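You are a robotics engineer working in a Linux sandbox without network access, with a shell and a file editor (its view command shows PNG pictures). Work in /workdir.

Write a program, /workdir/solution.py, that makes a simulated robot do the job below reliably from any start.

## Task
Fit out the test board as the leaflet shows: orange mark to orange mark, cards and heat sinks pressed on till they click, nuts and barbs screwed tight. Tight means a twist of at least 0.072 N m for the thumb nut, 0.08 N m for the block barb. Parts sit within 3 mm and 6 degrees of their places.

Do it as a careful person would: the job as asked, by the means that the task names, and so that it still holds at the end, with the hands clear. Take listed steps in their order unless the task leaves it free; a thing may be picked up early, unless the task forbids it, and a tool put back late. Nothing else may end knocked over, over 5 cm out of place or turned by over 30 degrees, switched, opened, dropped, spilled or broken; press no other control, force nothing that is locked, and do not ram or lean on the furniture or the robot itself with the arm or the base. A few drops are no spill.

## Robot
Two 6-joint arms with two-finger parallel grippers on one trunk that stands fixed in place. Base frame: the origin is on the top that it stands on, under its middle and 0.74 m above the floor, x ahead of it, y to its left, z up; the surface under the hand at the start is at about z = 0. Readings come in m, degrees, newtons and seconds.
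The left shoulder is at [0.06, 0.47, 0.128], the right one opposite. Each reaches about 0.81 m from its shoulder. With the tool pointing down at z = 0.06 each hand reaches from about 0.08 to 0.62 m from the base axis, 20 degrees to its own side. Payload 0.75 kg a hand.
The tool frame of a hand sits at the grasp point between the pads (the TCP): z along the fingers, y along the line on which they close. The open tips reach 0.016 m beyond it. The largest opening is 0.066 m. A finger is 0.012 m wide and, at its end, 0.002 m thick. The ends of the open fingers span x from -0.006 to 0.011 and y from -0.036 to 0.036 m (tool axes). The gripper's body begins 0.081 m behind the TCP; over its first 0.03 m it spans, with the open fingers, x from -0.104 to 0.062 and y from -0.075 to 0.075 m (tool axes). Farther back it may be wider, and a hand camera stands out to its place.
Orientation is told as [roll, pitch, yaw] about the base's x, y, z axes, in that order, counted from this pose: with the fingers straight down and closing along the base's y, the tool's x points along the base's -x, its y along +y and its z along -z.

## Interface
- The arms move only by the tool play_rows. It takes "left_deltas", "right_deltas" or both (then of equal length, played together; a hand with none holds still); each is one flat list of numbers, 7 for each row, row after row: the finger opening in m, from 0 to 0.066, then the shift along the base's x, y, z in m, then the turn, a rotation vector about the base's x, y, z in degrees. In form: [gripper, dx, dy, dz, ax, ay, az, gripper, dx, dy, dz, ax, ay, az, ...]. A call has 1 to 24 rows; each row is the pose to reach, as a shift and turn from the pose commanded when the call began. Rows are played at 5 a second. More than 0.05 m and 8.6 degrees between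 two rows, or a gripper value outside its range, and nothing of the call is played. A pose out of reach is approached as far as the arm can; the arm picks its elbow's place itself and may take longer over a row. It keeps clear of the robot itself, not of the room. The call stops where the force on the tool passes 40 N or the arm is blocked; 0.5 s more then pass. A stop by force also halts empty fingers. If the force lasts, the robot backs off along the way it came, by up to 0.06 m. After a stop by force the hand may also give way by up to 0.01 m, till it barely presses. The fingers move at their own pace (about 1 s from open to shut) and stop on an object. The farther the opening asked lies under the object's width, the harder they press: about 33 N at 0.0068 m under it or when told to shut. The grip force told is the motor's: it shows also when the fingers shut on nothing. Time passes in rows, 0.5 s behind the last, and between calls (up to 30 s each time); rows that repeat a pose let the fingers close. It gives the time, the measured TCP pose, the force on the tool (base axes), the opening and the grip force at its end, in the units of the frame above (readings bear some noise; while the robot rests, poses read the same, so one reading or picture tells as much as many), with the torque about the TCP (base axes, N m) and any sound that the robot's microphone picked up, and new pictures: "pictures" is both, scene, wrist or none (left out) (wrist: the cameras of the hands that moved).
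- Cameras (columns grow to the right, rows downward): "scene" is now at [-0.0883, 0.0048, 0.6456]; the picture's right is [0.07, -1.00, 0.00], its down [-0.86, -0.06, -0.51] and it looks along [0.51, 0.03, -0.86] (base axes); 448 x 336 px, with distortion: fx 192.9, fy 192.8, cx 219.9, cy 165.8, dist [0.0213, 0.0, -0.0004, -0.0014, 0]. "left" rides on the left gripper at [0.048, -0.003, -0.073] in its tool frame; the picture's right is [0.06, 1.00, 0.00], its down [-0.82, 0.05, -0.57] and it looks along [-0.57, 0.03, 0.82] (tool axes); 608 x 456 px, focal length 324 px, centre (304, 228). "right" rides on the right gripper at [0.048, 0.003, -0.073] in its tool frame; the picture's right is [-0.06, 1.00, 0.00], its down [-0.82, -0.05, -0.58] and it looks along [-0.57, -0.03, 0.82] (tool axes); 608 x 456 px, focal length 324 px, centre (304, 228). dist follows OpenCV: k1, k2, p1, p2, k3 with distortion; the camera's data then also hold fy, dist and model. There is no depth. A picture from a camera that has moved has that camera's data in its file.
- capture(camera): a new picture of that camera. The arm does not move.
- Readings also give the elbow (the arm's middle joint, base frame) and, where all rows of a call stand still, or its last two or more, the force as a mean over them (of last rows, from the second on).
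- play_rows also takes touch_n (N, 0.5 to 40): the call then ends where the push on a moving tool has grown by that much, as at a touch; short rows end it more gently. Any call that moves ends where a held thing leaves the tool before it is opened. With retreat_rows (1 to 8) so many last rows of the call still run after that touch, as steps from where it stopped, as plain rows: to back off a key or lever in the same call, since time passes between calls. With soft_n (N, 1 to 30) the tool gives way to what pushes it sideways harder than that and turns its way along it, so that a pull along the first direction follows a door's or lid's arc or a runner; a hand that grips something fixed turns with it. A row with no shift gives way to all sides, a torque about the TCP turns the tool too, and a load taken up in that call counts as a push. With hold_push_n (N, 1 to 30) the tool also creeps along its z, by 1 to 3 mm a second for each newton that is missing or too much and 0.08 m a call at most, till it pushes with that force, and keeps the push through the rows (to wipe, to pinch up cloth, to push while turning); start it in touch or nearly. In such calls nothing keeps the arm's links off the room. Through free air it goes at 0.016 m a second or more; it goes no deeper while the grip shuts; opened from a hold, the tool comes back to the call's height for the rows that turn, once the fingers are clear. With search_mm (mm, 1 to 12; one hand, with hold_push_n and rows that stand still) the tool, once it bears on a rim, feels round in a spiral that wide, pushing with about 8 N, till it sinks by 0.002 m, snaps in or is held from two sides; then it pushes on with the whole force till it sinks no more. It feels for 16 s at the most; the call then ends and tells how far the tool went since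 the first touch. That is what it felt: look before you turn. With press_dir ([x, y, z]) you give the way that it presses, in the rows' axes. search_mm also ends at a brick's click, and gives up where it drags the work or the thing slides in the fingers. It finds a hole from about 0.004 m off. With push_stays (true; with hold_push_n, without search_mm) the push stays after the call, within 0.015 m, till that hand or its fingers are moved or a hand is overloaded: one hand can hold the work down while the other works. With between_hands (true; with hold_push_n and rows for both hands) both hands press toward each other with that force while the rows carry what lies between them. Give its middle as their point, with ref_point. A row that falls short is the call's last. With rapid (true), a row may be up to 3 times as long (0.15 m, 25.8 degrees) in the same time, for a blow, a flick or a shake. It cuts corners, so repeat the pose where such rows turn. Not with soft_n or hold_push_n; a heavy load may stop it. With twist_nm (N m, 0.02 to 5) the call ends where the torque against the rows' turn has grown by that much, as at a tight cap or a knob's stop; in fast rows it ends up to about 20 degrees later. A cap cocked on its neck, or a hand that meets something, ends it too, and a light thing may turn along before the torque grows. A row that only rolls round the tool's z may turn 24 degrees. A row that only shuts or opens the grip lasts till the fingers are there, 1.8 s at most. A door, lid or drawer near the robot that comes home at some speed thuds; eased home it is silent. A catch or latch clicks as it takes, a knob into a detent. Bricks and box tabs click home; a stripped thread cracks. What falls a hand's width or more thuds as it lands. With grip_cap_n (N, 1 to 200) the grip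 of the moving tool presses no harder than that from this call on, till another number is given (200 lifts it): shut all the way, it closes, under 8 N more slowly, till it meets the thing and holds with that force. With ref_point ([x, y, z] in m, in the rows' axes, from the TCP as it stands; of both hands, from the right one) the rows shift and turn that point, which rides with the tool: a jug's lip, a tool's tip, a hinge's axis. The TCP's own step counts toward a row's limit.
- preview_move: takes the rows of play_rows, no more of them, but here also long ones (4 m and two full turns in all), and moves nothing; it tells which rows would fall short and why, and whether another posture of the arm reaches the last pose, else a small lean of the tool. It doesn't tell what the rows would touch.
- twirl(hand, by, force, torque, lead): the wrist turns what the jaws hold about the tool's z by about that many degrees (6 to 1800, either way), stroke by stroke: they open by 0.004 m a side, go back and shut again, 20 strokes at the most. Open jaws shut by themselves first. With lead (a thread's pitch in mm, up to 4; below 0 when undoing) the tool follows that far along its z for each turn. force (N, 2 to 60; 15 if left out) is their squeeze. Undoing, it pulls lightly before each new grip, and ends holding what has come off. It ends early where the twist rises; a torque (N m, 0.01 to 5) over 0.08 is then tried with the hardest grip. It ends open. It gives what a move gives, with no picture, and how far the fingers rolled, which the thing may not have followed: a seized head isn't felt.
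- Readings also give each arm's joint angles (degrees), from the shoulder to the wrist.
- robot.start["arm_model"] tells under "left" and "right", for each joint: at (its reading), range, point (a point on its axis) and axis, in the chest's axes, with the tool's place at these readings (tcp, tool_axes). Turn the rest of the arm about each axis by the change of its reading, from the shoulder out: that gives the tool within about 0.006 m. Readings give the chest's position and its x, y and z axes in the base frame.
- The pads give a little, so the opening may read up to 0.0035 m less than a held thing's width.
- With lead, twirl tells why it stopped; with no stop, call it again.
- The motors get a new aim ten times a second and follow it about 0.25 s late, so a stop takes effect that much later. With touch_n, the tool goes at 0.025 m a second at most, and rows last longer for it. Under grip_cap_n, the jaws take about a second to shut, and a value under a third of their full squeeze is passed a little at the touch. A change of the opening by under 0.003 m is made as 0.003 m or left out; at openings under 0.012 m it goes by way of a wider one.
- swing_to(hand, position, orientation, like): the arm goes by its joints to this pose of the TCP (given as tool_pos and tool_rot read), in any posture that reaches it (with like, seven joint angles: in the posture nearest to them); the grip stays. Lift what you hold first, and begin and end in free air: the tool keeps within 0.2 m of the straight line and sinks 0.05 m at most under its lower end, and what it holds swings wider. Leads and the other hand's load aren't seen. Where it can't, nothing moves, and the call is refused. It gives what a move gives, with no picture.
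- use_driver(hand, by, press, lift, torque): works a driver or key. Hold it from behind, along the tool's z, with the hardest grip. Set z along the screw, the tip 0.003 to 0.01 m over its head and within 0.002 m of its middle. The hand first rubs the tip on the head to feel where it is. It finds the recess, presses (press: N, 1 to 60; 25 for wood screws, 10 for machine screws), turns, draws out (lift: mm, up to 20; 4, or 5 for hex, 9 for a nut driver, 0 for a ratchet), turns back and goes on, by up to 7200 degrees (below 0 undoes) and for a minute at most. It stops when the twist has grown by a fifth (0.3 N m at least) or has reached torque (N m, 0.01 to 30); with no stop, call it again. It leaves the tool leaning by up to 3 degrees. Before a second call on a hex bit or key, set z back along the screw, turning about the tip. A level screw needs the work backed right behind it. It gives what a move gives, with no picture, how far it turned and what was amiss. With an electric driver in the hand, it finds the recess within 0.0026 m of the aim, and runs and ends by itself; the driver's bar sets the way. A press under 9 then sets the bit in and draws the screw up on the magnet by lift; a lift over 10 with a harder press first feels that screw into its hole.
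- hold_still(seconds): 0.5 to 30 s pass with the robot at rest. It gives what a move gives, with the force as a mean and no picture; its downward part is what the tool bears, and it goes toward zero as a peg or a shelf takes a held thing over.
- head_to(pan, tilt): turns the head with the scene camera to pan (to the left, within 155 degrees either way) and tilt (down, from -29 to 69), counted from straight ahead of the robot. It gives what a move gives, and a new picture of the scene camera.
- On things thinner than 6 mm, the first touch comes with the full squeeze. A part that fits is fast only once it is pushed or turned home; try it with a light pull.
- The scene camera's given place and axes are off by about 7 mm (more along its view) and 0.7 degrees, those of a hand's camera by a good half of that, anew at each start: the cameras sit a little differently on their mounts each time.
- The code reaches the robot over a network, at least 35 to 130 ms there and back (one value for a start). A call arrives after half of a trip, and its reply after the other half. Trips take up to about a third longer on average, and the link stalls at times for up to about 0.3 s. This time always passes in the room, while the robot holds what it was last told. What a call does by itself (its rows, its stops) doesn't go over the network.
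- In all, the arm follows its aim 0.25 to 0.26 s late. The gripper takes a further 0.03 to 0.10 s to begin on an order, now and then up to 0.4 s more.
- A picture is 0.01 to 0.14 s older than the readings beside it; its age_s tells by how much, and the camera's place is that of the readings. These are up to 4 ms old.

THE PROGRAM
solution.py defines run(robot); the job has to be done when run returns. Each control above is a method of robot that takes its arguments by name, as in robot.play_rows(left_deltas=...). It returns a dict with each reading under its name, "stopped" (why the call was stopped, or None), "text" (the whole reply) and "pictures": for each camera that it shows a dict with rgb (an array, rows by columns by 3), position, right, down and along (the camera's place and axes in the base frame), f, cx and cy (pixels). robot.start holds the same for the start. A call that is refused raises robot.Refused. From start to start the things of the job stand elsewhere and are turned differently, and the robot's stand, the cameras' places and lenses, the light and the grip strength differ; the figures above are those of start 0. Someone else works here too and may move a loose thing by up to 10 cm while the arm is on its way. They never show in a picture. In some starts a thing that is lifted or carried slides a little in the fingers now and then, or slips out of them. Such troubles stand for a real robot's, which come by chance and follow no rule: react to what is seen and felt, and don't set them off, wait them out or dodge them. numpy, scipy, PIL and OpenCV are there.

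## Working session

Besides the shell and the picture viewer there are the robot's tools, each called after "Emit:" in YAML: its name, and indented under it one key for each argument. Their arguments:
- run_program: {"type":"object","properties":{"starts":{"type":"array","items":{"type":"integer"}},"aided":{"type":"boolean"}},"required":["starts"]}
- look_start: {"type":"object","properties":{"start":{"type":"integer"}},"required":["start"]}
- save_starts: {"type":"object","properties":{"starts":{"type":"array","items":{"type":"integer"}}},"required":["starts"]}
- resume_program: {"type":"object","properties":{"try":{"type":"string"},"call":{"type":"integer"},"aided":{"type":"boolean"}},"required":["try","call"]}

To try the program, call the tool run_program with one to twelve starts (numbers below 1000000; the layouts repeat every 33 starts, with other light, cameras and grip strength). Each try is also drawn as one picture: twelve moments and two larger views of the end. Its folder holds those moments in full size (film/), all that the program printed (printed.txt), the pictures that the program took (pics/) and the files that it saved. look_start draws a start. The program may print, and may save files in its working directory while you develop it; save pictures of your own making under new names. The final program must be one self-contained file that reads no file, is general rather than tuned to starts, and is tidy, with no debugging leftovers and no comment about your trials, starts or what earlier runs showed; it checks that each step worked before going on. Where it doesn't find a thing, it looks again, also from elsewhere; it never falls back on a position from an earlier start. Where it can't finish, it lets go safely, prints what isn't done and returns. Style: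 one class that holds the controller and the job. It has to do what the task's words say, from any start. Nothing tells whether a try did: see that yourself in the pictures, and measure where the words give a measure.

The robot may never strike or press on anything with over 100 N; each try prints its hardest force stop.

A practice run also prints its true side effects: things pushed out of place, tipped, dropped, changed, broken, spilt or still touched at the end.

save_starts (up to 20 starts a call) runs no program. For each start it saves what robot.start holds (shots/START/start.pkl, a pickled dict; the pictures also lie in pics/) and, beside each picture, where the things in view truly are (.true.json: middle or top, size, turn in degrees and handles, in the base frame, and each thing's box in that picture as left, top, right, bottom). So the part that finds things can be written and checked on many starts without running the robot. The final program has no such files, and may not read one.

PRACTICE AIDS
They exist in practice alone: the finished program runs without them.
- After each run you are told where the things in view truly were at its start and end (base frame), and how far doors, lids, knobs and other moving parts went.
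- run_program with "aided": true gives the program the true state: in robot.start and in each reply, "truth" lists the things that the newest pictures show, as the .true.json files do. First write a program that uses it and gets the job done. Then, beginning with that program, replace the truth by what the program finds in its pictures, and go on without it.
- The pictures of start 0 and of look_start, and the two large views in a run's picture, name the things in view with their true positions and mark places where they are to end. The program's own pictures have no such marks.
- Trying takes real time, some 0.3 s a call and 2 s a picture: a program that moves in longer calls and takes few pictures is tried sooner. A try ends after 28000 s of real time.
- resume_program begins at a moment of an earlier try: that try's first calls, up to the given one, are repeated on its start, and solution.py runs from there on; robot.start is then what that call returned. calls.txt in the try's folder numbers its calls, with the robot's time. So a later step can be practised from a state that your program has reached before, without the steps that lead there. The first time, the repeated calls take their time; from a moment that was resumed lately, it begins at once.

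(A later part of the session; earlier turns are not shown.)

```bash
cd /workdir && wc -l src/*.py dev/x_*.py && cat src/10_geometry.py src/24_parts.py
```

```text
   233 src/10_geometry.py
   110 src/15_solids.py
    33 src/20_pads.py
   134 src/22_room.py
   151 src/24_parts.py
   112 src/30_camera.py
    88 src/35_fit.py
   223 src/40_search.py
   385 src/60_robot.py
   148 src/70_find.py
    85 src/75_plan.py
   174 src/80_handle.py
    56 dev/x_base.py
    57 dev/x_fit1.py
  1989 total
"""Fits out the test board with two arms.

Lengths are in mm and angles in radians unless a name says otherwise. The world frame has the
board's axes (x away from the robot, y to its left, z up) and its origin on the table top, under
the middle of the processor socket. A frame is a 4 x 4 matrix.
"""
import itertools
from types import SimpleNamespace as Record

import cv2
import numpy as np
from scipy.spatial import ConvexHull, cKDTree
from scipy.spatial.transform import Rotation

cv2.setNumThreads(1)

# ------------------------------------------------------------------------------------ geometry

X, Y, Z = np.eye(3)
DEG = np.pi / 180


def unit(v):
    v = np.asarray(v, float)
    return v / np.maximum(np.linalg.norm(v, axis=-1, keepdims=True), 1e-12)


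def length(v):
    return np.linalg.norm(v, axis=-1)


def frame(p=(0, 0, 0), axes=np.eye(3)):
    """The frame(s) with origin p and the given axes as columns."""
    p, axes = np.asarray(p, float), np.asarray(axes, float)
    T = np.zeros(np.broadcast_shapes(p.shape[:-1], axes.shape[:-2]) + (4, 4))
    T[..., :3, :3], T[..., :3, 3], T[..., 3, 3] = axes, p, 1
    return T


def turn(vector):
    """The frame(s) turned by a rotation vector."""
    v = np.asarray(vector, float)
    return frame(axes=Rotation.from_rotvec(v.reshape(-1, 3)).as_matrix().reshape(v.shape + (3,)))


def about(axis, angle):
    return turn(np.multiply.outer(angle, axis))


def turn_of(T):
    return Rotation.from_matrix(T[..., :3, :3]).as_rotvec()


def invert(T):
    axes = np.swapaxes(T[..., :3, :3], -1, -2)
    return frame(-(axes @ T[..., :3, 3:])[..., 0], axes)


def carry(T, points):
    """Points (n x 3) taken through one frame or many."""
    return points @ np.swapaxes(T[..., :3, :3], -1, -2) + T[..., None, :3, 3]


def nudged(T, step):
    """T shifted by step[:3] and turned about its own origin by step[3:], in the outer axes."""
    return frame(T[..., :3, 3] + step[..., :3], turn(step[..., 3:])[..., :3, :3] @ T[..., :3, :3])


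def gap(goal, T):
    """The step that nudges T onto goal."""
    return np.concatenate([goal[..., :3, 3] - T[..., :3, 3], turn_of(goal @ invert(T))], -1)


def raised(T, height):
    return frame(height * Z) @ T


def backed(T, distance):
    return T @ frame(-distance * Z)


def facing(z, y, p=(0, 0, 0)):
    """The frame(s) at p with the given z axis, and a y axis as near to y as can be."""
    z = unit(z)
    x = unit(np.cross(y, z))
    z = np.broadcast_to(z, x.shape)
    return frame(p, np.stack([x, np.cross(z, x), z], -1))


def grid(*axes):
    return np.stack(np.meshgrid(*axes, indexing='ij'), -1).reshape(-1, len(axes)).astype(float)


# ------------------------------------------------------------------------------------ the arms

UPPER_ARM, ELBOW_SET, FOREARM, HAND = np.hypot(59.55, 300), np.arctan2(59.55, 300), 300.0, 199.7
SHOULDERS = {'left': (59.9, 470, 128), 'right': (59.9, -470, 128)}
MOUNTS = {'left': frame((47.7, -2.85, -72.1)) @ turn(np.radians((-28.07, -26.43, 83.64))),
          'right': frame((47.7, 2.85, -73.6)) @ turn(np.radians((-26.86, -28.51, 90.21)))}
DOWN = frame(axes=np.diag([-1.0, 1.0, -1.0]))
JOINT_AXES = np.array([Z, Y, Y, Z, Y, Z])
LINKS = np.array([0 * Z, 0 * Z, (59.55, 0, 300), FOREARM * Z, 0 * Z, HAND * Z])
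JOINT_RANGE = {'left': np.radians([(-75, -95, 19, -110, 14, -168), (62, 68, 160, 110, 122, 168)]),
               'right': np.radians([(-62, -95, 19, -110, 14, -168), (75, 68, 160, 110, 122, 168)])}
DEAD_BAND = np.radians([0.24, 0.7, 0.5, 0.18, 0.25, 0.22])
# What is unknown about an arm: joint offsets, sag of four joints, shoulder frame, hand length, camera mount.
ARM_SPREAD = np.r_[[3 * DEG] * 6, [0.3 * DEG] * 4, 25, 25, 2, 0.3 * DEG, 0.3 * DEG, 0.1 * DEG,
                   1, [3] * 3, [0.7 * DEG] * 3]


def link_frames(q):
    """The frames behind the six joints, from the shoulder; the last is the tool's."""
    steps = turn(np.asarray(q)[..., None] * JOINT_AXES)
    steps[..., :3, 3] = LINKS
    for j in range(1, 6):
        steps[..., j, :, :] = steps[..., j - 1, :, :] @ steps[..., j, :, :]
    return steps


def forward(q):
    return link_frames(q)[..., 5, :, :]


def shoulder_and_elbow(radius, height):
    cosine = (radius ** 2 + height ** 2 - UPPER_ARM ** 2 - FOREARM ** 2) / (2 * UPPER_ARM * FOREARM)
    bend = np.arccos(np.clip(cosine, -1, 1))
    lift = np.arctan2(FOREARM * np.sin(bend), UPPER_ARM + FOREARM * np.cos(bend))
    return np.arctan2(radius, height) - lift - ELBOW_SET, bend + ELBOW_SET


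def inverse(T):
    """Joint angles for tool frames; out of reach, the elbow comes out stretched beyond its range."""
    x, y, z = np.moveaxis(T[..., :3, 3] - HAND * T[..., :3, 2], -1, 0)
    waist = np.arctan2(y, x)
    shoulder, elbow = shoulder_and_elbow(np.hypot(x, y), z)
    M = about(Y, -shoulder - elbow) @ about(Z, -waist) @ T
    return np.stack([waist, shoulder, elbow, np.arctan2(M[..., 1, 2], M[..., 0, 2]),
                     np.arccos(np.clip(M[..., 2, 2], -1, 1)), np.arctan2(M[..., 2, 1], -M[..., 2, 0])], -1)


def to_cylinder(q):
    """Coordinates in which a straight way keeps the hand's height and lean and the joints' ranges."""
    upper, fore = q[1] + ELBOW_SET, q[1] + q[2]
    return np.array([q[0], UPPER_ARM * np.sin(upper) + FOREARM * np.sin(fore),
                     UPPER_ARM * np.cos(upper) + FOREARM * np.cos(fore), q[3], fore + q[4], q[5]])


def from_cylinder(c):
    shoulder, elbow = shoulder_and_elbow(c[..., 1], c[..., 2])
    return np.stack([c[..., 0], shoulder, elbow, c[..., 3], c[..., 4] - shoulder - elbow, c[..., 5]], -1)


def jacobian(q, point=None):
    """How a point that rides on the tool shifts and turns with each joint (6 x 6)."""
    links = link_frames(q)
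    axes = np.einsum('jab,jb->ja', links[:, :3, :3], JOINT_AXES)
    point = links[5, :3, 3] if point is None else point
    return np.hstack([np.cross(axes, point - links[:, :3, 3]), axes]).T


def weight_moments(q):
    """The arm's weight on the shoulder, elbow, forearm roll and wrist pitch, each about 1 at most."""
    upper, fore = np.sin(q[..., 1] + ELBOW_SET), np.sin(q[..., 1] + q[..., 2])
    level = np.cos(q[..., 1] + q[..., 2])
    pitch = fore * np.cos(q[..., 3]) * np.cos(q[..., 4]) + level * np.sin(q[..., 4])
    return np.stack([0.6 * upper + 0.4 * fore, fore, -fore * np.sin(q[..., 3]) * np.sin(q[..., 4]), pitch], -1)


def joint_errors(arm, q):
    errors = np.zeros_like(q) + arm.errors[:6]
    errors[..., 1:5] += arm.errors[6:10] * weight_moments(q)
    return errors


def shoulder_frame(arm):
    return nudged(arm.shoulder, arm.errors[10:16])


def mount_frame(arm):
    return nudged(MOUNTS[arm.name], arm.errors[17:23])


def true_tool(arm, q):
    """Where the tool truly is in the world when the joints read q."""
    return true_links(arm, q)[2]


def true_links(arm, q):
    """The frames of the upper arm, the forearm and the tool."""
    links = shoulder_frame(arm) @ link_frames(q + joint_errors(arm, q))
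    return links[..., 1, :, :], links[..., 2, :, :], backed(links[..., 5, :, :], -arm.errors[16])


def joints_for(arm, T):
    """What the joints read when the tool is truly at T."""
    q = inverse(invert(shoulder_frame(arm)) @ backed(T, arm.errors[16]))
    return q - joint_errors(arm, q - arm.errors[:6])


def within_range(arm, q, margin=0.0):
    low, high = JOINT_RANGE[arm.name]
    return ((q > low + margin) & (q < high - margin)).all(-1)


def camera_model(arm, q):
    """The hand camera's true frame, and its derivative by the arm's unknown errors (6 x 23)."""
    base, true_q = shoulder_frame(arm), q + joint_errors(arm, q)
    tool = true_tool(arm, q)
    camera = tool @ mount_frame(arm)
    joints = np.kron(np.eye(2), base[:3, :3]) @ jacobian(true_q, (invert(base) @ camera)[:3, 3])
    stand = np.eye(6)
    stand[:3, 3:] = np.cross(np.eye(3), camera[:3, 3] - base[:3, 3]).T
    return camera, np.hstack([joints, joints[:, 1:5] * weight_moments(q), stand,
                              np.r_[tool[:3, 2], 0, 0, 0][:, None], np.kron(np.eye(2), tool[:3, :3])])


def refit_arm(arm):
    """Fits the arm's errors to all its sightings of the board and of its own fingers."""
    for _ in range(3):
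        normal, right = np.diag(ARM_SPREAD ** -2.0), -arm.errors / ARM_SPREAD ** 2
        for q, seen, weight in arm.sightings:
            if q is None:
                miss, slope = gap(seen, mount_frame(arm)), np.eye(23)[17:]
            else:
                camera, slope = camera_model(arm, q)
                miss = gap(seen, camera)
            trust = 1 / np.sqrt(1 + miss @ weight @ miss / 20)
            normal += trust * slope.T @ weight @ slope
            right += trust * slope.T @ weight @ miss
        step = np.linalg.solve(normal, right)
        arm.errors, arm.doubt = arm.errors + step, np.linalg.inv(normal)
        if np.abs(step / ARM_SPREAD).max() < 0.01:
            break


# ------------------------------------------------------------------------------------ the parts

UPRIGHT, UPSIDE_DOWN = np.eye(4), about(Y, np.pi)
ON_SIDE, ON_OTHER_SIDE = about(Y, np.pi / 2), about(Y, -np.pi / 2)
LEANS = (30, 38, 45, 52, 60, 90)


def jaws(spot, across, width, depth, leans=(0,), inward=-Z, fits=0, cost=0.0, off=PAD_MIDDLE):
    """Grasps that close across a spot of a part, with the tips reaching that deep beyond it.

    The hand comes from inward, leaning about the closing line by each of the leans (degrees), to either side
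    and with its camera on either side. A grasp that leans by no more than fits serves for fitting the part."""
    return [Record(tool=facing(about(unit(across), lean * DEG)[:3, :3] @ inward, flip * np.asarray(across), spot)
                   @ frame((-off, 0, depth - TIP)), width=width, fits=abs(lean) <= fits, cost=cost + abs(lean) / 90)
            for lean in {sign * lean for lean in leans for sign in (1, -1)} for flip in (1, -1)]


def spun(grasps):
    """The grasps at each twelfth of a half turn about a round part's axis."""
    return [Record(**{**vars(grasp), 'tool': about(Z, k * np.pi / 12) @ grasp.tool})
            for grasp in grasps for k in range(12)]


def kind(name, pieces, grasps, seats, rests, folds=2, entry=8.0, leans=(), homes=(), squeeze=200, skim=0.0, **traits):
    """A kind of part, described as it sits on the board with its foot at the origin; its frame lies at its middle.

    folds: how often it looks alike in a turn about z (0: round). entry: how far it sinks from first touch to seat.
    skim: how far the fingertips may be meant to go into what it lies on; they then rest on that."""
    corners = np.vstack([piece.corners for piece in pieces])
    middle = frame((corners.min(0) + corners.max(0)) / 2)
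    model = build(placed(invert(middle), pieces), float(np.clip(length(np.ptp(corners, axis=0)) / 40, 1, 3)))
    grasps = [grasp for grasp in grasps if not touching(
        carry(invert(middle) @ grasp.tool, hand_points(grasp.width + 2)[0]), -0.3, [(model, UPRIGHT)]).any()]
    columns = {key: np.array([getattr(grasp, key) for grasp in grasps]) for key in ('tool', 'width', 'fits', 'cost')}
    return Record(name=name, model=model, seats=frame(np.array(seats, float)) @ middle, rests=np.array(rests),
                  folds=folds, entry=entry, foot=-middle[:3, 3], radius=length(model.corners).max(),
                  outline=outline_points(model, 9), squeeze=squeeze, skim=skim,
                  leans=leans, homes=(frame(np.reshape(homes, (-1, 1, 3))) @ about(Z, [0, np.pi])).reshape(-1, 4, 4),
                  grasps=invert(middle) @ columns.pop('tool'), **columns, **traits)


def heat_sink(name, width, long, height, fins, colour, seat):
    ears = [piece for y in (-1, 1) for piece in ring(11, 4.6, (0, 2.7), (0, y * (long / 2 + 5)), colour)]
    pieces = [box(width, long, (0, 2.8), colour), *ears, *[
        box((x - 0.75, x + 0.75), long, (2, height), colour) for x in np.linspace(-1, 1, fins) * (width - 1.5) / 2]]
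    grasps = jaws((0, 0, height / 2), X, width, height / 2 - 3, (0, 15, 30), fits=30)
    grasps += jaws((0, 0, height / 2), X, width, 4, (45, 135, 180), fits=-1, cost=1)
    if long < 60:
        grasps += jaws((0, 0, height / 2 + 2), Y, long, 3.5, (0, *LEANS), fits=-1, cost=0.5)
    grasps += [grasp for x in (-1, 1) for grasp in jaws((0, 0, height / 2), Z, height, 4, (0, 30), x * X, -1, 2)]
    return kind(name, pieces, grasps, [seat], [UPRIGHT, ON_SIDE, UPSIDE_DOWN], way='press', push=25)


def processor():
    pieces = [box(45, 37.5, (0, 1.1), 'green'), box(38.5, 32.2, (0.5, 4.1), 'grey'),
              mark([(-18.5, 15.4, 4.1), (-5.8, 15.4, 4.1), (-18.5, 2.7, 4.1)], Z, 'orange')]
    grasps = jaws((0, 0, 0), Y, 37.5, 0.7) + jaws((0, 0, 0), X, 45, 0.7, cost=0.3)
    grasps += jaws((0, 0, 1), Y, 37.5, 0, (180,), cost=1)
    return kind('processor', pieces, grasps, [(0, 0, 17.8)], [UPRIGHT, UPSIDE_DOWN], folds=1, entry=2,
                squeeze=10, skim=2.0, way='lay')


def water_block():
    pieces = [rounded_box(52.2, 70.4, (5, 20), 3, 'grey'), box(52, 70, (0, 5.1), 'orange'),
              patch(42, 8, 20.9, colour='blue')]
    for y in (-22, 22):
        pieces += ring(20.7, 11.4, (19, 27.6), (0, y))[:2]
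    for x, y in STUDS:
        pieces += ring(14, 5.1, (4.9, 7.5), (x, y), 'grey')
        pieces += placed(about(Z, np.arctan2(y, x)), [box((20, 54), 9.2, (4.9, 7.5), 'grey')])
    grasps = jaws((0, 0, 13), X, 52.2, 7, (0, 15, 30), fits=30) + jaws((0, 0, 10), X, 52.2, 4, (180,), cost=1)
    return kind('water block', pieces, grasps, [(0, 0, 21.9)], [UPRIGHT, UPSIDE_DOWN], entry=27, way='lay')


def round_grasps(width, height, depth, fits):
    """Along the axis, centred for twirling, and aslant or crosswise for standing the part up."""
    return spun(jaws((0, 0, height), Y, width, depth, (0,), off=0)
                + jaws((0, 0, height), Y, width, 3.5, (20, *LEANS, 135, 180), fits=fits, cost=0.5))


def spring():
    pieces = [*ring(12, 5, (16.8, 18), colour='grey')[:2], *ring(12, 5, (0, 1.2), colour='grey')[::2],
              drum(10.3, (0.5, 17.5), colour='grey')]
    return kind('mounting spring', pieces, round_grasps(12, 9, 5, 20), [(x, y, 29.4) for x, y in STUDS],
                [UPRIGHT, ON_SIDE], folds=0, entry=24.5, way='lay')


def thumb_nut():
    pieces = [*ring(17.6, 4.8, (5, 16), colour='grey')[:2], *ring(11.6, 4.8, (0, 5.1), colour='grey')[::2]]
    return kind('thumb nut', pieces, round_grasps(17.6, 10.5, 7.5, 0), [(x, y, 45) for x, y in STUDS],
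                [UPRIGHT, ON_SIDE, UPSIDE_DOWN], folds=0, entry=9, way='screw', pitch=0.7, torque=0.072)


def barb():
    pieces = [drum(12.6, (0, 5.5), colour='gold'), drum(20, (4.7, 15.8), colour='gold'),
              solid(np.vstack([circle(12.6, 15), circle(12.6, 24.5), circle(10.2, 29)]), 'gold'),
              mark(circle(9.2, 29), Z), mark(circle(9.6, 0), -Z)]
    return kind('block barb', pieces, round_grasps(20, 10.2, 3.5, 0), [(0, y, 44.8) for y in (22, -22)],
                [UPRIGHT, ON_SIDE], folds=0, entry=5, way='screw', pitch=1.3, torque=0.08)


def memory_stick():
    pieces = [box((-46, 63), 6.6, (7, 36), 'grey'), box((-63, -46.1), 6.8, (7, 36), 'orange'),
              box(133.4, 1.3, (0, 31), 'dark'), *[patch((x - 0.8, x + 0.8), 6.6, 36) for x in np.linspace(-36, 53, 10)]]
    grasps = [grasp for x in (0, -20, 20) for grasp in jaws((x, 0, 28), Y, 6.8, 7, (0, 15, 30), fits=30, cost=abs(x) / 15)]
    grasps += [grasp for x in (-52, 52) for grasp in jaws((x, 0, 27), Y, 6.8, 6, (0, 25, 50, 90), fits=-1, cost=0.5)]
    grasps += [grasp for x in (-40, 0, 40) for y in (-1, 1) for grasp in jaws((x, 0, 18), Z, 36, 2, (0,), y * Y, -1, 1)]
    return kind('memory stick', pieces, grasps, [(0, y, 16) for y in MEMORY_ROWS],
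                [about(X, np.pi / 2), about(X, -np.pi / 2)], folds=1, entry=14, way='press', push=30,
                homes=[(-8, y, 22) for y in RACK_ROWS])


def graphics_card():
    face = frame((0, 0, 39.3), np.array([Y, -Z, -X]).T)
    fans = [mark(circle(size, 15.7, (y, 0)), Z, colour) for y in (-34, 34) for size, colour in ((42, 'dark'), (14, None))]
    pieces = [box(1.6, 150, (13.9, 64), 'dark'), box(1.6, 85, (7.9, 14.4), 'dark'), box(1.6, 85, (0, 8), 'gold'),
              *placed(face, [rounded_box(141.6, 49.2, (0.7, 15.7), 2, 'red'), *fans])]
    grasps = [grasp for y in (0, -20, 20)
              for grasp in jaws((-7.45, y, 54), X, 16.5, 9, (0, 15, 30), fits=30, cost=abs(y) / 15)]
    grasps += [grasp for y in (-55, 55) for grasp in jaws((-7.45, y, 50), X, 16.5, 9, (0, 45, 90), fits=-1, cost=1)]
    grasps += [grasp for y in (-53, 53) for x in (-1, 1)
               for grasp in jaws((-7.45, y, 39), Z, 50, 6, (0, 20), x * X, -1, 1)]
    return kind('graphics card', pieces, grasps, [(134, 10, 16)], [ON_OTHER_SIDE, ON_SIDE], folds=1, entry=14,
                way='press', push=30, homes=[(125, 260, 36)], leans=about(Y, np.radians([-60, -30, 0, 30, 60, -120, 120])))


# In the leaflet's order.
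KINDS = [processor(), heat_sink('long heat sink', 22, 70, 13, 6, 'grey', (92, 45, 16.5)),
         heat_sink('square heat sink', 32, 32, 15, 9, 'gold', (92, -48, 16.5)),
         heat_sink('narrow heat sink', 14, 48, 20, 4, 'blue', (-68, 0, 16.5)),
         water_block(), spring(), thumb_nut(), barb(), memory_stick(), graphics_card()]
SMALL_KINDS = [kind for kind in KINDS if not kind.folds]
LARGE_KINDS = [KINDS[k] for k in (9, 4, 8, 3, 2, 1, 0)]


def spins_of(kind):
    """The turns about its z axis that leave a part as it was."""
    count = kind.folds or 24
    return about(Z, np.arange(count) * 2 * np.pi / count)


def levelled(kind, pose):
    """The pose, with a round part's y axis level; and that set straight on its nearest rest, if it is near one."""
    if not kind.folds:
        pose = facing(pose[:3, 2], np.cross(Z, pose[:3, 2]) + 0.3 * Y * (abs(pose[2, 2]) > 0.98), pose[:3, 3])
        pose = pose @ about(Z, np.pi * (pose[2, 0] > 0.5))
    ups = np.vstack([kind.rests[:, 2, :3], -kind.rests[:, 2, :3], Z]) @ pose[:3, :3].T
    up = ups[np.argmax(ups[:, 2])]
    return pose, nudged(pose, np.r_[0, 0, 0, np.cross(up, Z)]) if up[2] > np.cos(5 * DEG + 0.8 / kind.radius) else None
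```

```bash
cd /workdir && cat src/60_robot.py
```

```text
# ------------------------------------------------------------------------------------ the job

STAND_OFF, LIFT = 35.0, 40.0
PLAY = (5.0, 11.0)  # By how much the fingers open beyond a part's width: where it is tight, and elsewhere.
STOP_COST = 3.0


class Setback(Exception):
    """A step did not work out; the text says how."""


class Job:
    """The controller of both arms and the job that they do."""

    def __init__(self, robot):
        self.robot, self.reply = robot, robot.start
        self.random = np.random.default_rng(0)
        self.arms = [Record(name=name, shoulder=frame(place), errors=np.zeros(23), doubt=np.diag(ARM_SPREAD ** 2),
                            sightings=[], lag=np.zeros(6), opening=66.0, load=None, stray=np.zeros(6))
                     for name, place in SHOULDERS.items()]
        self.base, self.parts, self.leaflet = np.eye(4), [], None
        self.fixed, self.maps, self.blanks = None, {}, []
        self.read(robot.start)

    # -------------------------------------------------------------------------- readings and rows

    def call(self, control, **arguments):
        self.reply = getattr(self.robot, control)(**arguments)
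        self.read(self.reply)
        return self.reply

    def read(self, reply):
        for arm in self.arms:
            if f'{arm.name}_tool_pos' in reply:
                axes = Rotation.from_euler('xyz', reply[f'{arm.name}_tool_rot'], degrees=True).as_matrix()
                place = 1000 * np.array(reply[f'{arm.name}_tool_pos']) - SHOULDERS[arm.name]
                arm.q = inverse(frame(place, axes) @ DOWN)
                arm.width = 1000 * reply[f'{arm.name}_grip_width']
                arm.squeeze = reply[f'{arm.name}_gripper_force']
                arm.force = np.array(reply[f'{arm.name}_force'])

    def tool(self, arm):
        """Where the tool is, by the arm's model and by what the last picture from near here made of it."""
        return nudged(true_tool(arm, arm.q), arm.stray)

    def play(self, arm, rows, opening=None, touches=False, **options):
        """Plays rows of joint readings to reach. Each joint is led by the dead band of its friction.

        touches: the tool may be held up short of the last row, and then bears on what it has met."""
        arm.opening = arm.opening if opening is None else float(np.clip(opening, 0, 66))
        start, lag, anchor, aims = arm.q, arm.lag, arm.q, []
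        led = np.zeros(6, bool)
        for q in rows:
            moving = np.abs(q - anchor) > 0.04 * DEG
            lag, anchor = np.where(moving, np.sign(q - anchor) * DEAD_BAND, lag), np.where(moving, q, anchor)
            led |= moving
            aims.append(q + lag)
        steps = gap(forward(np.array(aims)), forward(start + arm.lag))
        deltas = np.c_[np.full(len(aims), arm.opening / 1000), steps[:, :3] / 1000, steps[:, 3:] / DEG]
        reply = self.call('play_rows', **{f'{arm.name}_deltas': deltas.ravel().tolist()}, pictures='none', **options)
        short = bool(reply['stopped']) or 'out of reach' in reply['text']
        arm.lag = aims[-1] - arm.q if touches else np.where(led, lag, np.clip(lag + start - arm.q, -DEAD_BAND, DEAD_BAND))
        if short or 'hold_push_n' in options:
            arm.lag = np.zeros(6)
        return not short

    def follow(self, arm, way, speed=60.0, opening=None, rest=0, **options):
        """Moves along a way of joint readings at up to speed mm a row, easing off at its end."""
        way = np.vstack([arm.q, way])
        tools = forward(way)
        steps = gap(tools[1:], tools[:-1])
        cost = np.maximum(length(steps[:, :3]) / speed, length(steps[:, 3:]) / (min(speed / 3.5, 19) * DEG))
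        clock = np.r_[0, np.cumsum(cost + 1e-9)]
        times = np.linspace(0, clock[-1], int(np.ceil(clock[-1] + 0.3)) + 1)[1:]
        if clock[-1] * speed > 40:
            times = np.r_[times[:-1] * (1 - 0.2 / len(times)), clock[-1] - 0.2 * times[0], clock[-1]]
        rows = np.stack([np.interp(np.r_[times, [clock[-1]] * rest], clock, joint) for joint in way.T], -1)
        if speed > 20:
            options['rapid'] = True
        return all(self.play(arm, part, opening, **options) for part in np.array_split(rows, -(-len(rows) // 24)))

    def straight_way(self, arm, start, goal):
        step = gap(goal, start)
        count = int(max(length(step[:3]) / 6, length(step[3:]) / (4 * DEG))) + 2
        return joints_for(arm, nudged(start, np.linspace(0, 1, count)[1:, None] * step - arm.stray))

    def arc_way(self, start, goal):
        a, b = to_cylinder(start), to_cylinder(goal)
        count = int(np.max(np.abs(b - a) / (1.5 * DEG, 12, 12, 4 * DEG, 4 * DEG, 6 * DEG))) + 2
        return from_cylinder(np.linspace(a, b, count)[1:])

    def slide(self, arm, *goals, speed=20.0, **options):
        """Takes the tool straight to each of the goals in turn."""
        way = [self.straight_way(arm, start, goal) for start, goal in zip((self.tool(arm), *goals), goals)]
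        if not self.follow(arm, np.vstack(way), speed, **options) and self.reply['stopped']:
            raise Setback(self.reply['stopped'])

    def settle(self, arm, goal, within=0.3, tries=4):
        """Corrects the tool's place till it is that near to the goal, at the tips and 60 mm around them."""
        for _ in range(tries):
            miss = gap(goal @ frame(TIP * Z), self.tool(arm) @ frame(TIP * Z))
            if length(miss[:2]) < within and abs(miss[2]) < 2 * within and 60 * length(miss[3:]) < 2 * within:
                break
            self.slide(arm, goal, speed=8, rest=1)

    def set_fingers(self, arm, opening, **options):
        return self.play(arm, [arm.q], opening, True, **options)

    # -------------------------------------------------------------------------- room to move

    def furnish(self, floor=0, slack=0):
        """Maps what stands fixed. floor: the height of what may lie unseen; slack: the doubt in the arms' places."""
        self.fixed, self.maps = np.zeros(MAP_SHAPE, np.int16), {}
        for model, T in self.furniture():
            heap(self.fixed, model, T)
        self.fixed = cv2.dilate(np.maximum(self.fixed, 10 * floor), np.ones((2 * slack + 1,) * 2, np.uint8)) + 10 * slack

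    def furniture(self):
        return [(BOARD, UPRIGHT), (STORES, UPRIGHT), (ROOM, UPRIGHT), (MAST, self.base),
                *[(ARM_FOOT, arm.shoulder) for arm in self.arms],
                (LEAFLET_ROOM, UPRIGHT) if self.leaflet is None else (LEAFLET, self.leaflet)]

    def resting(self, ignored=None):
        return [(part.kind.model, part.pose) for part in self.parts
                if part is not ignored and all(part is not arm.load for arm in self.arms)]

    def heights(self, ignored=None):
        """The height maps, one for each margin, of all that stands fixed and of the parts at rest."""
        bodies = self.resting(ignored)
        key = b''.join(T.tobytes() for _, T in bodies)
        if key not in self.maps:
            heights = self.fixed.copy()
            for model, T in bodies:
                heap(heights, model, T)
            self.maps = dict([*self.maps.items()][-1:] + [(key, with_margins(heights))])
        return self.maps[key]

    def other(self, arm):
        return self.arms[arm is self.arms[0]]

    def free_arms(self):
        return [arm for arm in self.arms if arm.load is None]

    def bodies(self, arm, q=None, opening=None):
        upper, fore, tool = true_links(arm, arm.q if q is None else q)
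        return hand_bodies(tool, arm.width if opening is None else opening) + [(FORE, fore), (UPPER, upper)]

    def is_free(self, arm, q, level=0, opening=None, ignored=None, alone=False):
        """Whether the arm is in range and clear at each row of q, by the margin of that level at least.

        From level 1 on, what the hand holds counts too. alone: as if the other arm were not there."""
        free = within_range(arm, q)
        points, least = hand_points(arm.width if opening is None else opening)
        if arm.load is not None and arm.load is not ignored:
            held = carry(arm.grip, arm.load.kind.outline)
            points, least = np.vstack([points, held]), np.r_[least, np.full(len(held), -1)]
        maps, count, other = self.heights(ignored), len(points), self.other(arm)
        neighbours = self.bodies(other)
        if other.load is not None and other.load is not ignored:
            neighbours.append((other.load.kind.model, self.tool(other) @ other.grip))
        for rows in np.array_split(np.flatnonzero(free), free.sum() // 600 + 1) if free.any() else ():
            upper, fore, tool = np.float32(true_links(arm, q[rows]))
            wanted = np.broadcast_to(level, len(q))[rows, None]
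            places = np.hstack([carry(T, np.float32(own))
                                for T, own in ((tool, points), (fore, FORE_POINTS), (upper, UPPER_POINTS))])
            levels = np.hstack([np.maximum(wanted, least), np.tile(np.clip(wanted, 2, 3), places.shape[1] - count)])
            hit = 10 * places[..., 2] < maps.take(levels * maps[0].size + cell_of(places))
            hit[:, :count] &= (wanted > 0) | (least >= 0)
            hit[:, :count] |= ((places[:, :count, :2] - np.float32(arm.shoulder[:2, 3])) ** 2).sum(-1) < 80 ** 2
            clear = ~hit.any(1)
            if not alone:
                clear[clear] = ~touching(places[clear], np.take(MARGINS, np.maximum(levels[clear], 2)), neighbours).any(1)
            free[rows] = clear
        return free

    def route(self, arm, goal, tries=120):
        """A clear way of joint readings to the goal, or None. The margins grow with the distance from its ends."""
        ends = np.array([to_cylinder(arm.q), to_cylinder(goal)])
        tools = true_tool(arm, np.array([arm.q, goal]))
        for k in range(tries):
            size = min(k / 40, 1) * self.random.uniform(0.3, 1)
            bends = ends + size * (self.random.normal(size=(2, 6)) * (0.25, 70, 50, 0.2, 0.2, 0.5) + (0, -30, 170, 0, 0, 0))
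            bends[:, 3:5] += size * self.random.random() * ((0, np.pi) - ends[:, 3:5])
            bends[:, 1] = np.minimum(bends[:, 1], np.sqrt(np.maximum(600 ** 2 - bends[:, 2] ** 2, 0)))
            stops = [arm.q, *(from_cylinder(bends) if k else []), goal]
            way = np.vstack([self.arc_way(a, b) for a, b in zip(stops, stops[1:])])
            marks = carry(true_tool(arm, way), HAND_MARKS)[:, None] - carry(tools, HAND_MARKS)
            away = length(marks).mean(-1)
            level = np.minimum(np.digitize(away.min(1), (12, 28, 55, 100)), 4 - 3 * k // tries)
            excused = (away[:, 0] < 8) | ((away[:, 0] < 40) & ~within_range(arm, way) & within_range(arm, way, -3 * DEG))
            if (self.is_free(arm, way, level) | excused).all():
                return way
        return None

    def travel(self, arm, goal, **options):
        """Goes to the joint readings by a clear way; the other arm makes room if it has to."""
        other = self.other(arm)
        if other.load is None and length(true_tool(arm, goal)[:2, 3] - self.tool(other)[:2, 3]) < 380:
            self.park(other)
        way, arm.stray = self.route(arm, goal), np.zeros(6)
        if way is None and other.load is None and self.park(other):
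            way = self.route(arm, goal)
        if way is None:
            raise Setback(f'no clear way for the {arm.name} arm')
        if not self.follow(arm, way, 50 if arm.load is None else 36, **options) and self.reply['stopped']:
            raise Setback(self.reply['stopped'])

    def parking(self, arm, outward):
        side = 1 if arm.name == 'left' else -1
        return from_cylinder(np.array([side * outward * DEG, 230, 300, 0, np.pi, 0]))

    def park(self, arm):
        """Takes the arm out of the other's way. Tells whether it moved."""
        places = np.array([self.parking(arm, outward) for outward in (25, 15, 5, -5)])
        if np.abs(places - arm.q).max(1).min() < 5 * DEG and self.is_free(arm, arm.q[None], 3)[0]:
            return False
        for goal in places[self.is_free(arm, places, 3)]:
            way = self.route(arm, goal)
            if way is not None:
                return self.follow(arm, way, 50)
        return False

    # -------------------------------------------------------------------------- pictures and calibration

    def shoot(self, camera):
        picture = self.call('capture', camera=camera)['pictures'][camera]
        pose = facing(picture['along'], picture['down'], 1000 * np.array(picture['position']))
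        return Record(rgb=np.ascontiguousarray(picture['rgb'], np.uint8), pose=pose, f=picture['f'],
                      centre=np.array([picture['cx'], picture['cy']]) - 0.5)

    def look(self, arm):
        """A picture of the hand's camera. Where it shows the board, the arm's model learns from it."""
        view = self.shoot(arm.name)
        view.arm, view.width, view.cover = arm, arm.width, self.bodies(self.other(arm))
        view.q = inverse(frame(-np.array(SHOULDERS[arm.name])) @ view.pose @ invert(MOUNTS[arm.name]))
        view.pose, slope = camera_model(arm, view.q)
        spread = np.sqrt(np.diag(slope @ arm.doubt @ slope.T))
        slack = float(np.clip(np.ceil(3 * (length(spread[:2]) + 250 * length(spread[3:]))), 7, 60))
        pixels, depth = project(view, np.c_[PADS, np.full(len(PADS), BOARD_TOP)])
        seen = ((pixels > 0) & (pixels < view.rgb.shape[1::-1])).all(1) & (depth > 0) & (depth < 380)
        view.fix, guess = None, view.pose
        for _ in range(0 if seen.sum() < 25 else 1 if slack < 12 else 7):
            view.fix = view.fix or locate_by_pads(view, slack)
            view.pose = nudged(guess, slope @ np.linalg.cholesky(arm.doubt) @ self.random.normal(size=23))
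        if view.fix:
            arm.sightings.append((view.q, view.fix[0], np.linalg.inv(view.fix[1] + doubt_of(0.15, 0.03))))
            refit_arm(arm)
        self.place_view(view)
        arm.stray = gap(view.tool, true_tool(arm, view.q))
        return view

    def place_view(self, view):
        """Sets where a picture was taken, by the arm's model and by the pads that it shows."""
        view.pose = camera_model(view.arm, view.q)[0]
        if view.fix:
            own, model = np.linalg.inv(view.fix[1]), np.linalg.inv(doubt_of(0.3, 0.06))
            view.pose = nudged(view.pose, np.linalg.solve(own + model, own @ gap(view.fix[0], view.pose)))
        view.tool = view.pose @ invert(mount_frame(view.arm))
        view.blockers = hand_bodies(view.tool, view.width)[:2] + self.bodies(view.arm, view.q)[3:] + view.cover
        return view

    def set_base(self, base):
        for arm in self.arms:
            shoulder = base @ frame(SHOULDERS[arm.name])
            if arm.sightings:
                arm.errors[10:13] -= gap(shoulder, arm.shoulder)[:3]
            arm.shoulder = shoulder
        self.base = base

    def find_board(self):
        """Sets the world frame roughly, by the green board in the scene camera's picture."""
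        for arm in self.arms:
            self.follow(arm, self.arc_way(arm.q, self.parking(arm, 0)), 50)
        for pan in (0, 20, -20):
            self.call('head_to', pan=pan, tilt=58)
            view = self.shoot('scene')
            top = from_above(view, view.rgb, (50, -350), (110, 190), 4, BOARD_TOP)
            green = cv2.morphologyEx(is_green(top).astype(np.uint8), cv2.MORPH_OPEN, np.ones((2, 2)))
            green = cv2.morphologyEx(green, cv2.MORPH_CLOSE, np.ones((7, 7)))
            share = cv2.blur(green.astype(np.float32), (61, 57), borderType=cv2.BORDER_CONSTANT)
            if share.max() > 0.35:
                middle = np.argwhere(share > 0.97 * share.max()).mean(0) * 4 + (50, -350)
                return self.set_base(frame((32 - middle[0], -middle[1], 0)))
        raise Setback('the board is not in sight')

    def camera_at(self, arm, spots, slant, distances, count, row=110):
        """Joint readings of random views that show the spots above the fingers, from up to that slant."""
        draw = self.random.uniform
        sight = unit(np.c_[draw(-slant, slant, (count, 2)), -np.ones(count)])
        eyes = facing(sight, about(Z, draw(-np.pi, np.pi, count))[:, :3, 1], spots - draw(*distances, (count, 1)) * sight)
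        mount = mount_frame(arm)
        return joints_for(arm, eyes @ invert(facing(mount[:3, :3] @ (0, row - 228, 324), Y, mount[:3, 3])))

    def visit(self, arm, q):
        """The picture from there, or None if no way leads there."""
        try:
            self.travel(arm, q, rest=1)
        except Setback:
            return None
        if arm.width < 64:
            self.set_fingers(arm, 66)
        return self.look(arm)

    def calibrate(self, arm):
        """Looks at the board from the places that tell most about the arm's errors. Gives the pictures."""
        spots = np.c_[self.random.uniform((-30, -80), (80, 80), (2500, 2)), np.full(2500, BOARD_TOP)]
        q = self.camera_at(arm, spots, 0.9, (215, 310), 2500, 120)
        q = q[within_range(arm, q, 4 * DEG) & self.is_free(arm, q, 2)][:150]
        slopes = np.array([camera_model(arm, row)[1] for row in q]) / np.r_[[0.3] * 3, [0.06 * DEG] * 3][:, None]
        views = []
        while len(arm.sightings) < 8:
            if len(views) > 20 or not len(q):
                raise Setback(f'the {arm.name} camera cannot make out the board')
            gain = np.linalg.slogdet(np.eye(6) + slopes @ arm.doubt @ slopes.transpose(0, 2, 1))[1]
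            best = np.argmax(gain - 0.5 * np.abs(q - arm.q).max(1))
            views.append(self.visit(arm, q[best]))
            q, slopes = np.delete(q, best, 0), np.delete(slopes, best, 0)
        self.set_base(frame(arm.errors[10:13] * (1, 1, 0)) @ self.base)
        self.park(arm)
        self.find_fingers(arm)
        return [view for view in views if view]

    def find_fingers(self, arm):
        """Learns where the camera sits on the hand, from the fingers' outlines at three openings."""
        mount, sights = mount_frame(arm), []
        for opening in (20, 42, 66):
            self.follow(arm, [arm.q], opening=opening, rest=3)
            view = self.shoot(arm.name)
            view.pose = mount
            sights += [(build(placed(frame(side * arm.width / 2 * Y), FINGER_LINES[side].pieces)), view, ())
                       for side in (-1, 1)]
        fits = [fit_edges(sights, frame(dz * Z), doubt_of((0.6, 0.6, 3), (0.2, 0.2, 1)), UPRIGHT, (6, 3, 2))
                for dz in (-4, 0, 4)]
        tool, doubt, share = max(fits, key=lambda fit: fit[2])
        lever = np.eye(6)
        lever[:3, 3:] = np.cross(np.eye(3), mount[:3, 3]).T
        if share > 0.25:
            weight = np.linalg.inv(lever @ (doubt + doubt_of(0.25, 0.25)) @ lever.T)
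            arm.sightings.append((None, invert(tool) @ mount, weight))
            refit_arm(arm)
        return tool, share

    def shown(self, view, spots, heights):
        """Which spots on the table a picture shows from near enough and past all that stands in the way."""
        rays = view.pose[:3, 3] - spots
        seen = (length(rays) < 430) & (rays[:, 2] > 0.62 * length(rays)) & (project(view, spots)[1] > 0)
        pixels = np.clip(project(view, spots)[0], 0, np.array(view.open.shape[::-1]) - 1).astype(int)
        seen &= view.open[pixels[:, 1], pixels[:, 0]]
        line = spots[seen] + rays[seen] * np.array([0.03, 0.06, 0.12, 0.2, 0.35, 0.6])[:, None, None]
        seen[seen] = (line[..., 2] > height_at(heights, line)).all(0)
        return seen

    def survey(self, views, region, times):
        """Adds pictures till all of the region has been seen that many times, as far as the arms get to see it."""
        heights, spots = self.ground(), grid(*[np.arange(low, high, 22) for low, high in region.T])
        spots = np.c_[spots, height_at(heights, spots) + 6]
        spots = spots[spots[:, 2] < 36]

        def tally(view):
            view.open = ~outline_mask(view, view.blockers, 10)
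            view.open[:10] = view.open[380:] = view.open[:, :10] = view.open[:, -10:] = False
            return self.shown(view, spots, heights)

        counts = sum(map(tally, views), np.zeros(len(spots)))
        for arm in sorted(self.free_arms(), key=lambda arm: not views or views[-1].arm is not arm):
            q = self.camera_at(arm, self.random.choice(spots, 2500), 0.45, (270, 330), 2500, 100)
            q = q[within_range(arm, q, 2 * DEG) & self.is_free(arm, q, 3, 66, alone=True)][:300]
            mount = mount_frame(arm)
            blank = Record(rgb=np.zeros((456, 608)), f=324.0, centre=np.array([304, 228]), pose=mount,
                           blockers=hand_bodies(UPRIGHT, 66)[:2])
            tally(blank)
            sights = np.array([self.shown(Record(**{**vars(blank), 'pose': pose}), spots, heights)
                               for pose in true_tool(arm, q) @ mount]).reshape(len(q), len(spots))
            own = length(spots - arm.shoulder[:3, 3]) < length(spots - self.other(arm).shoulder[:3, 3]) + 60
            while len(q):
                gains = sights @ (np.maximum(times - counts, 0) ** 2 * own) / times
                best = np.argmax(gains * (1 - 0.08 * np.abs(q - arm.q).max(1)))
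                if gains[best] < 0.006 * len(spots) + 1:
                    break
                view, sights[best] = self.visit(arm, q[best]), False
                if view:
                    views.append(view)
                    counts += tally(view)
```

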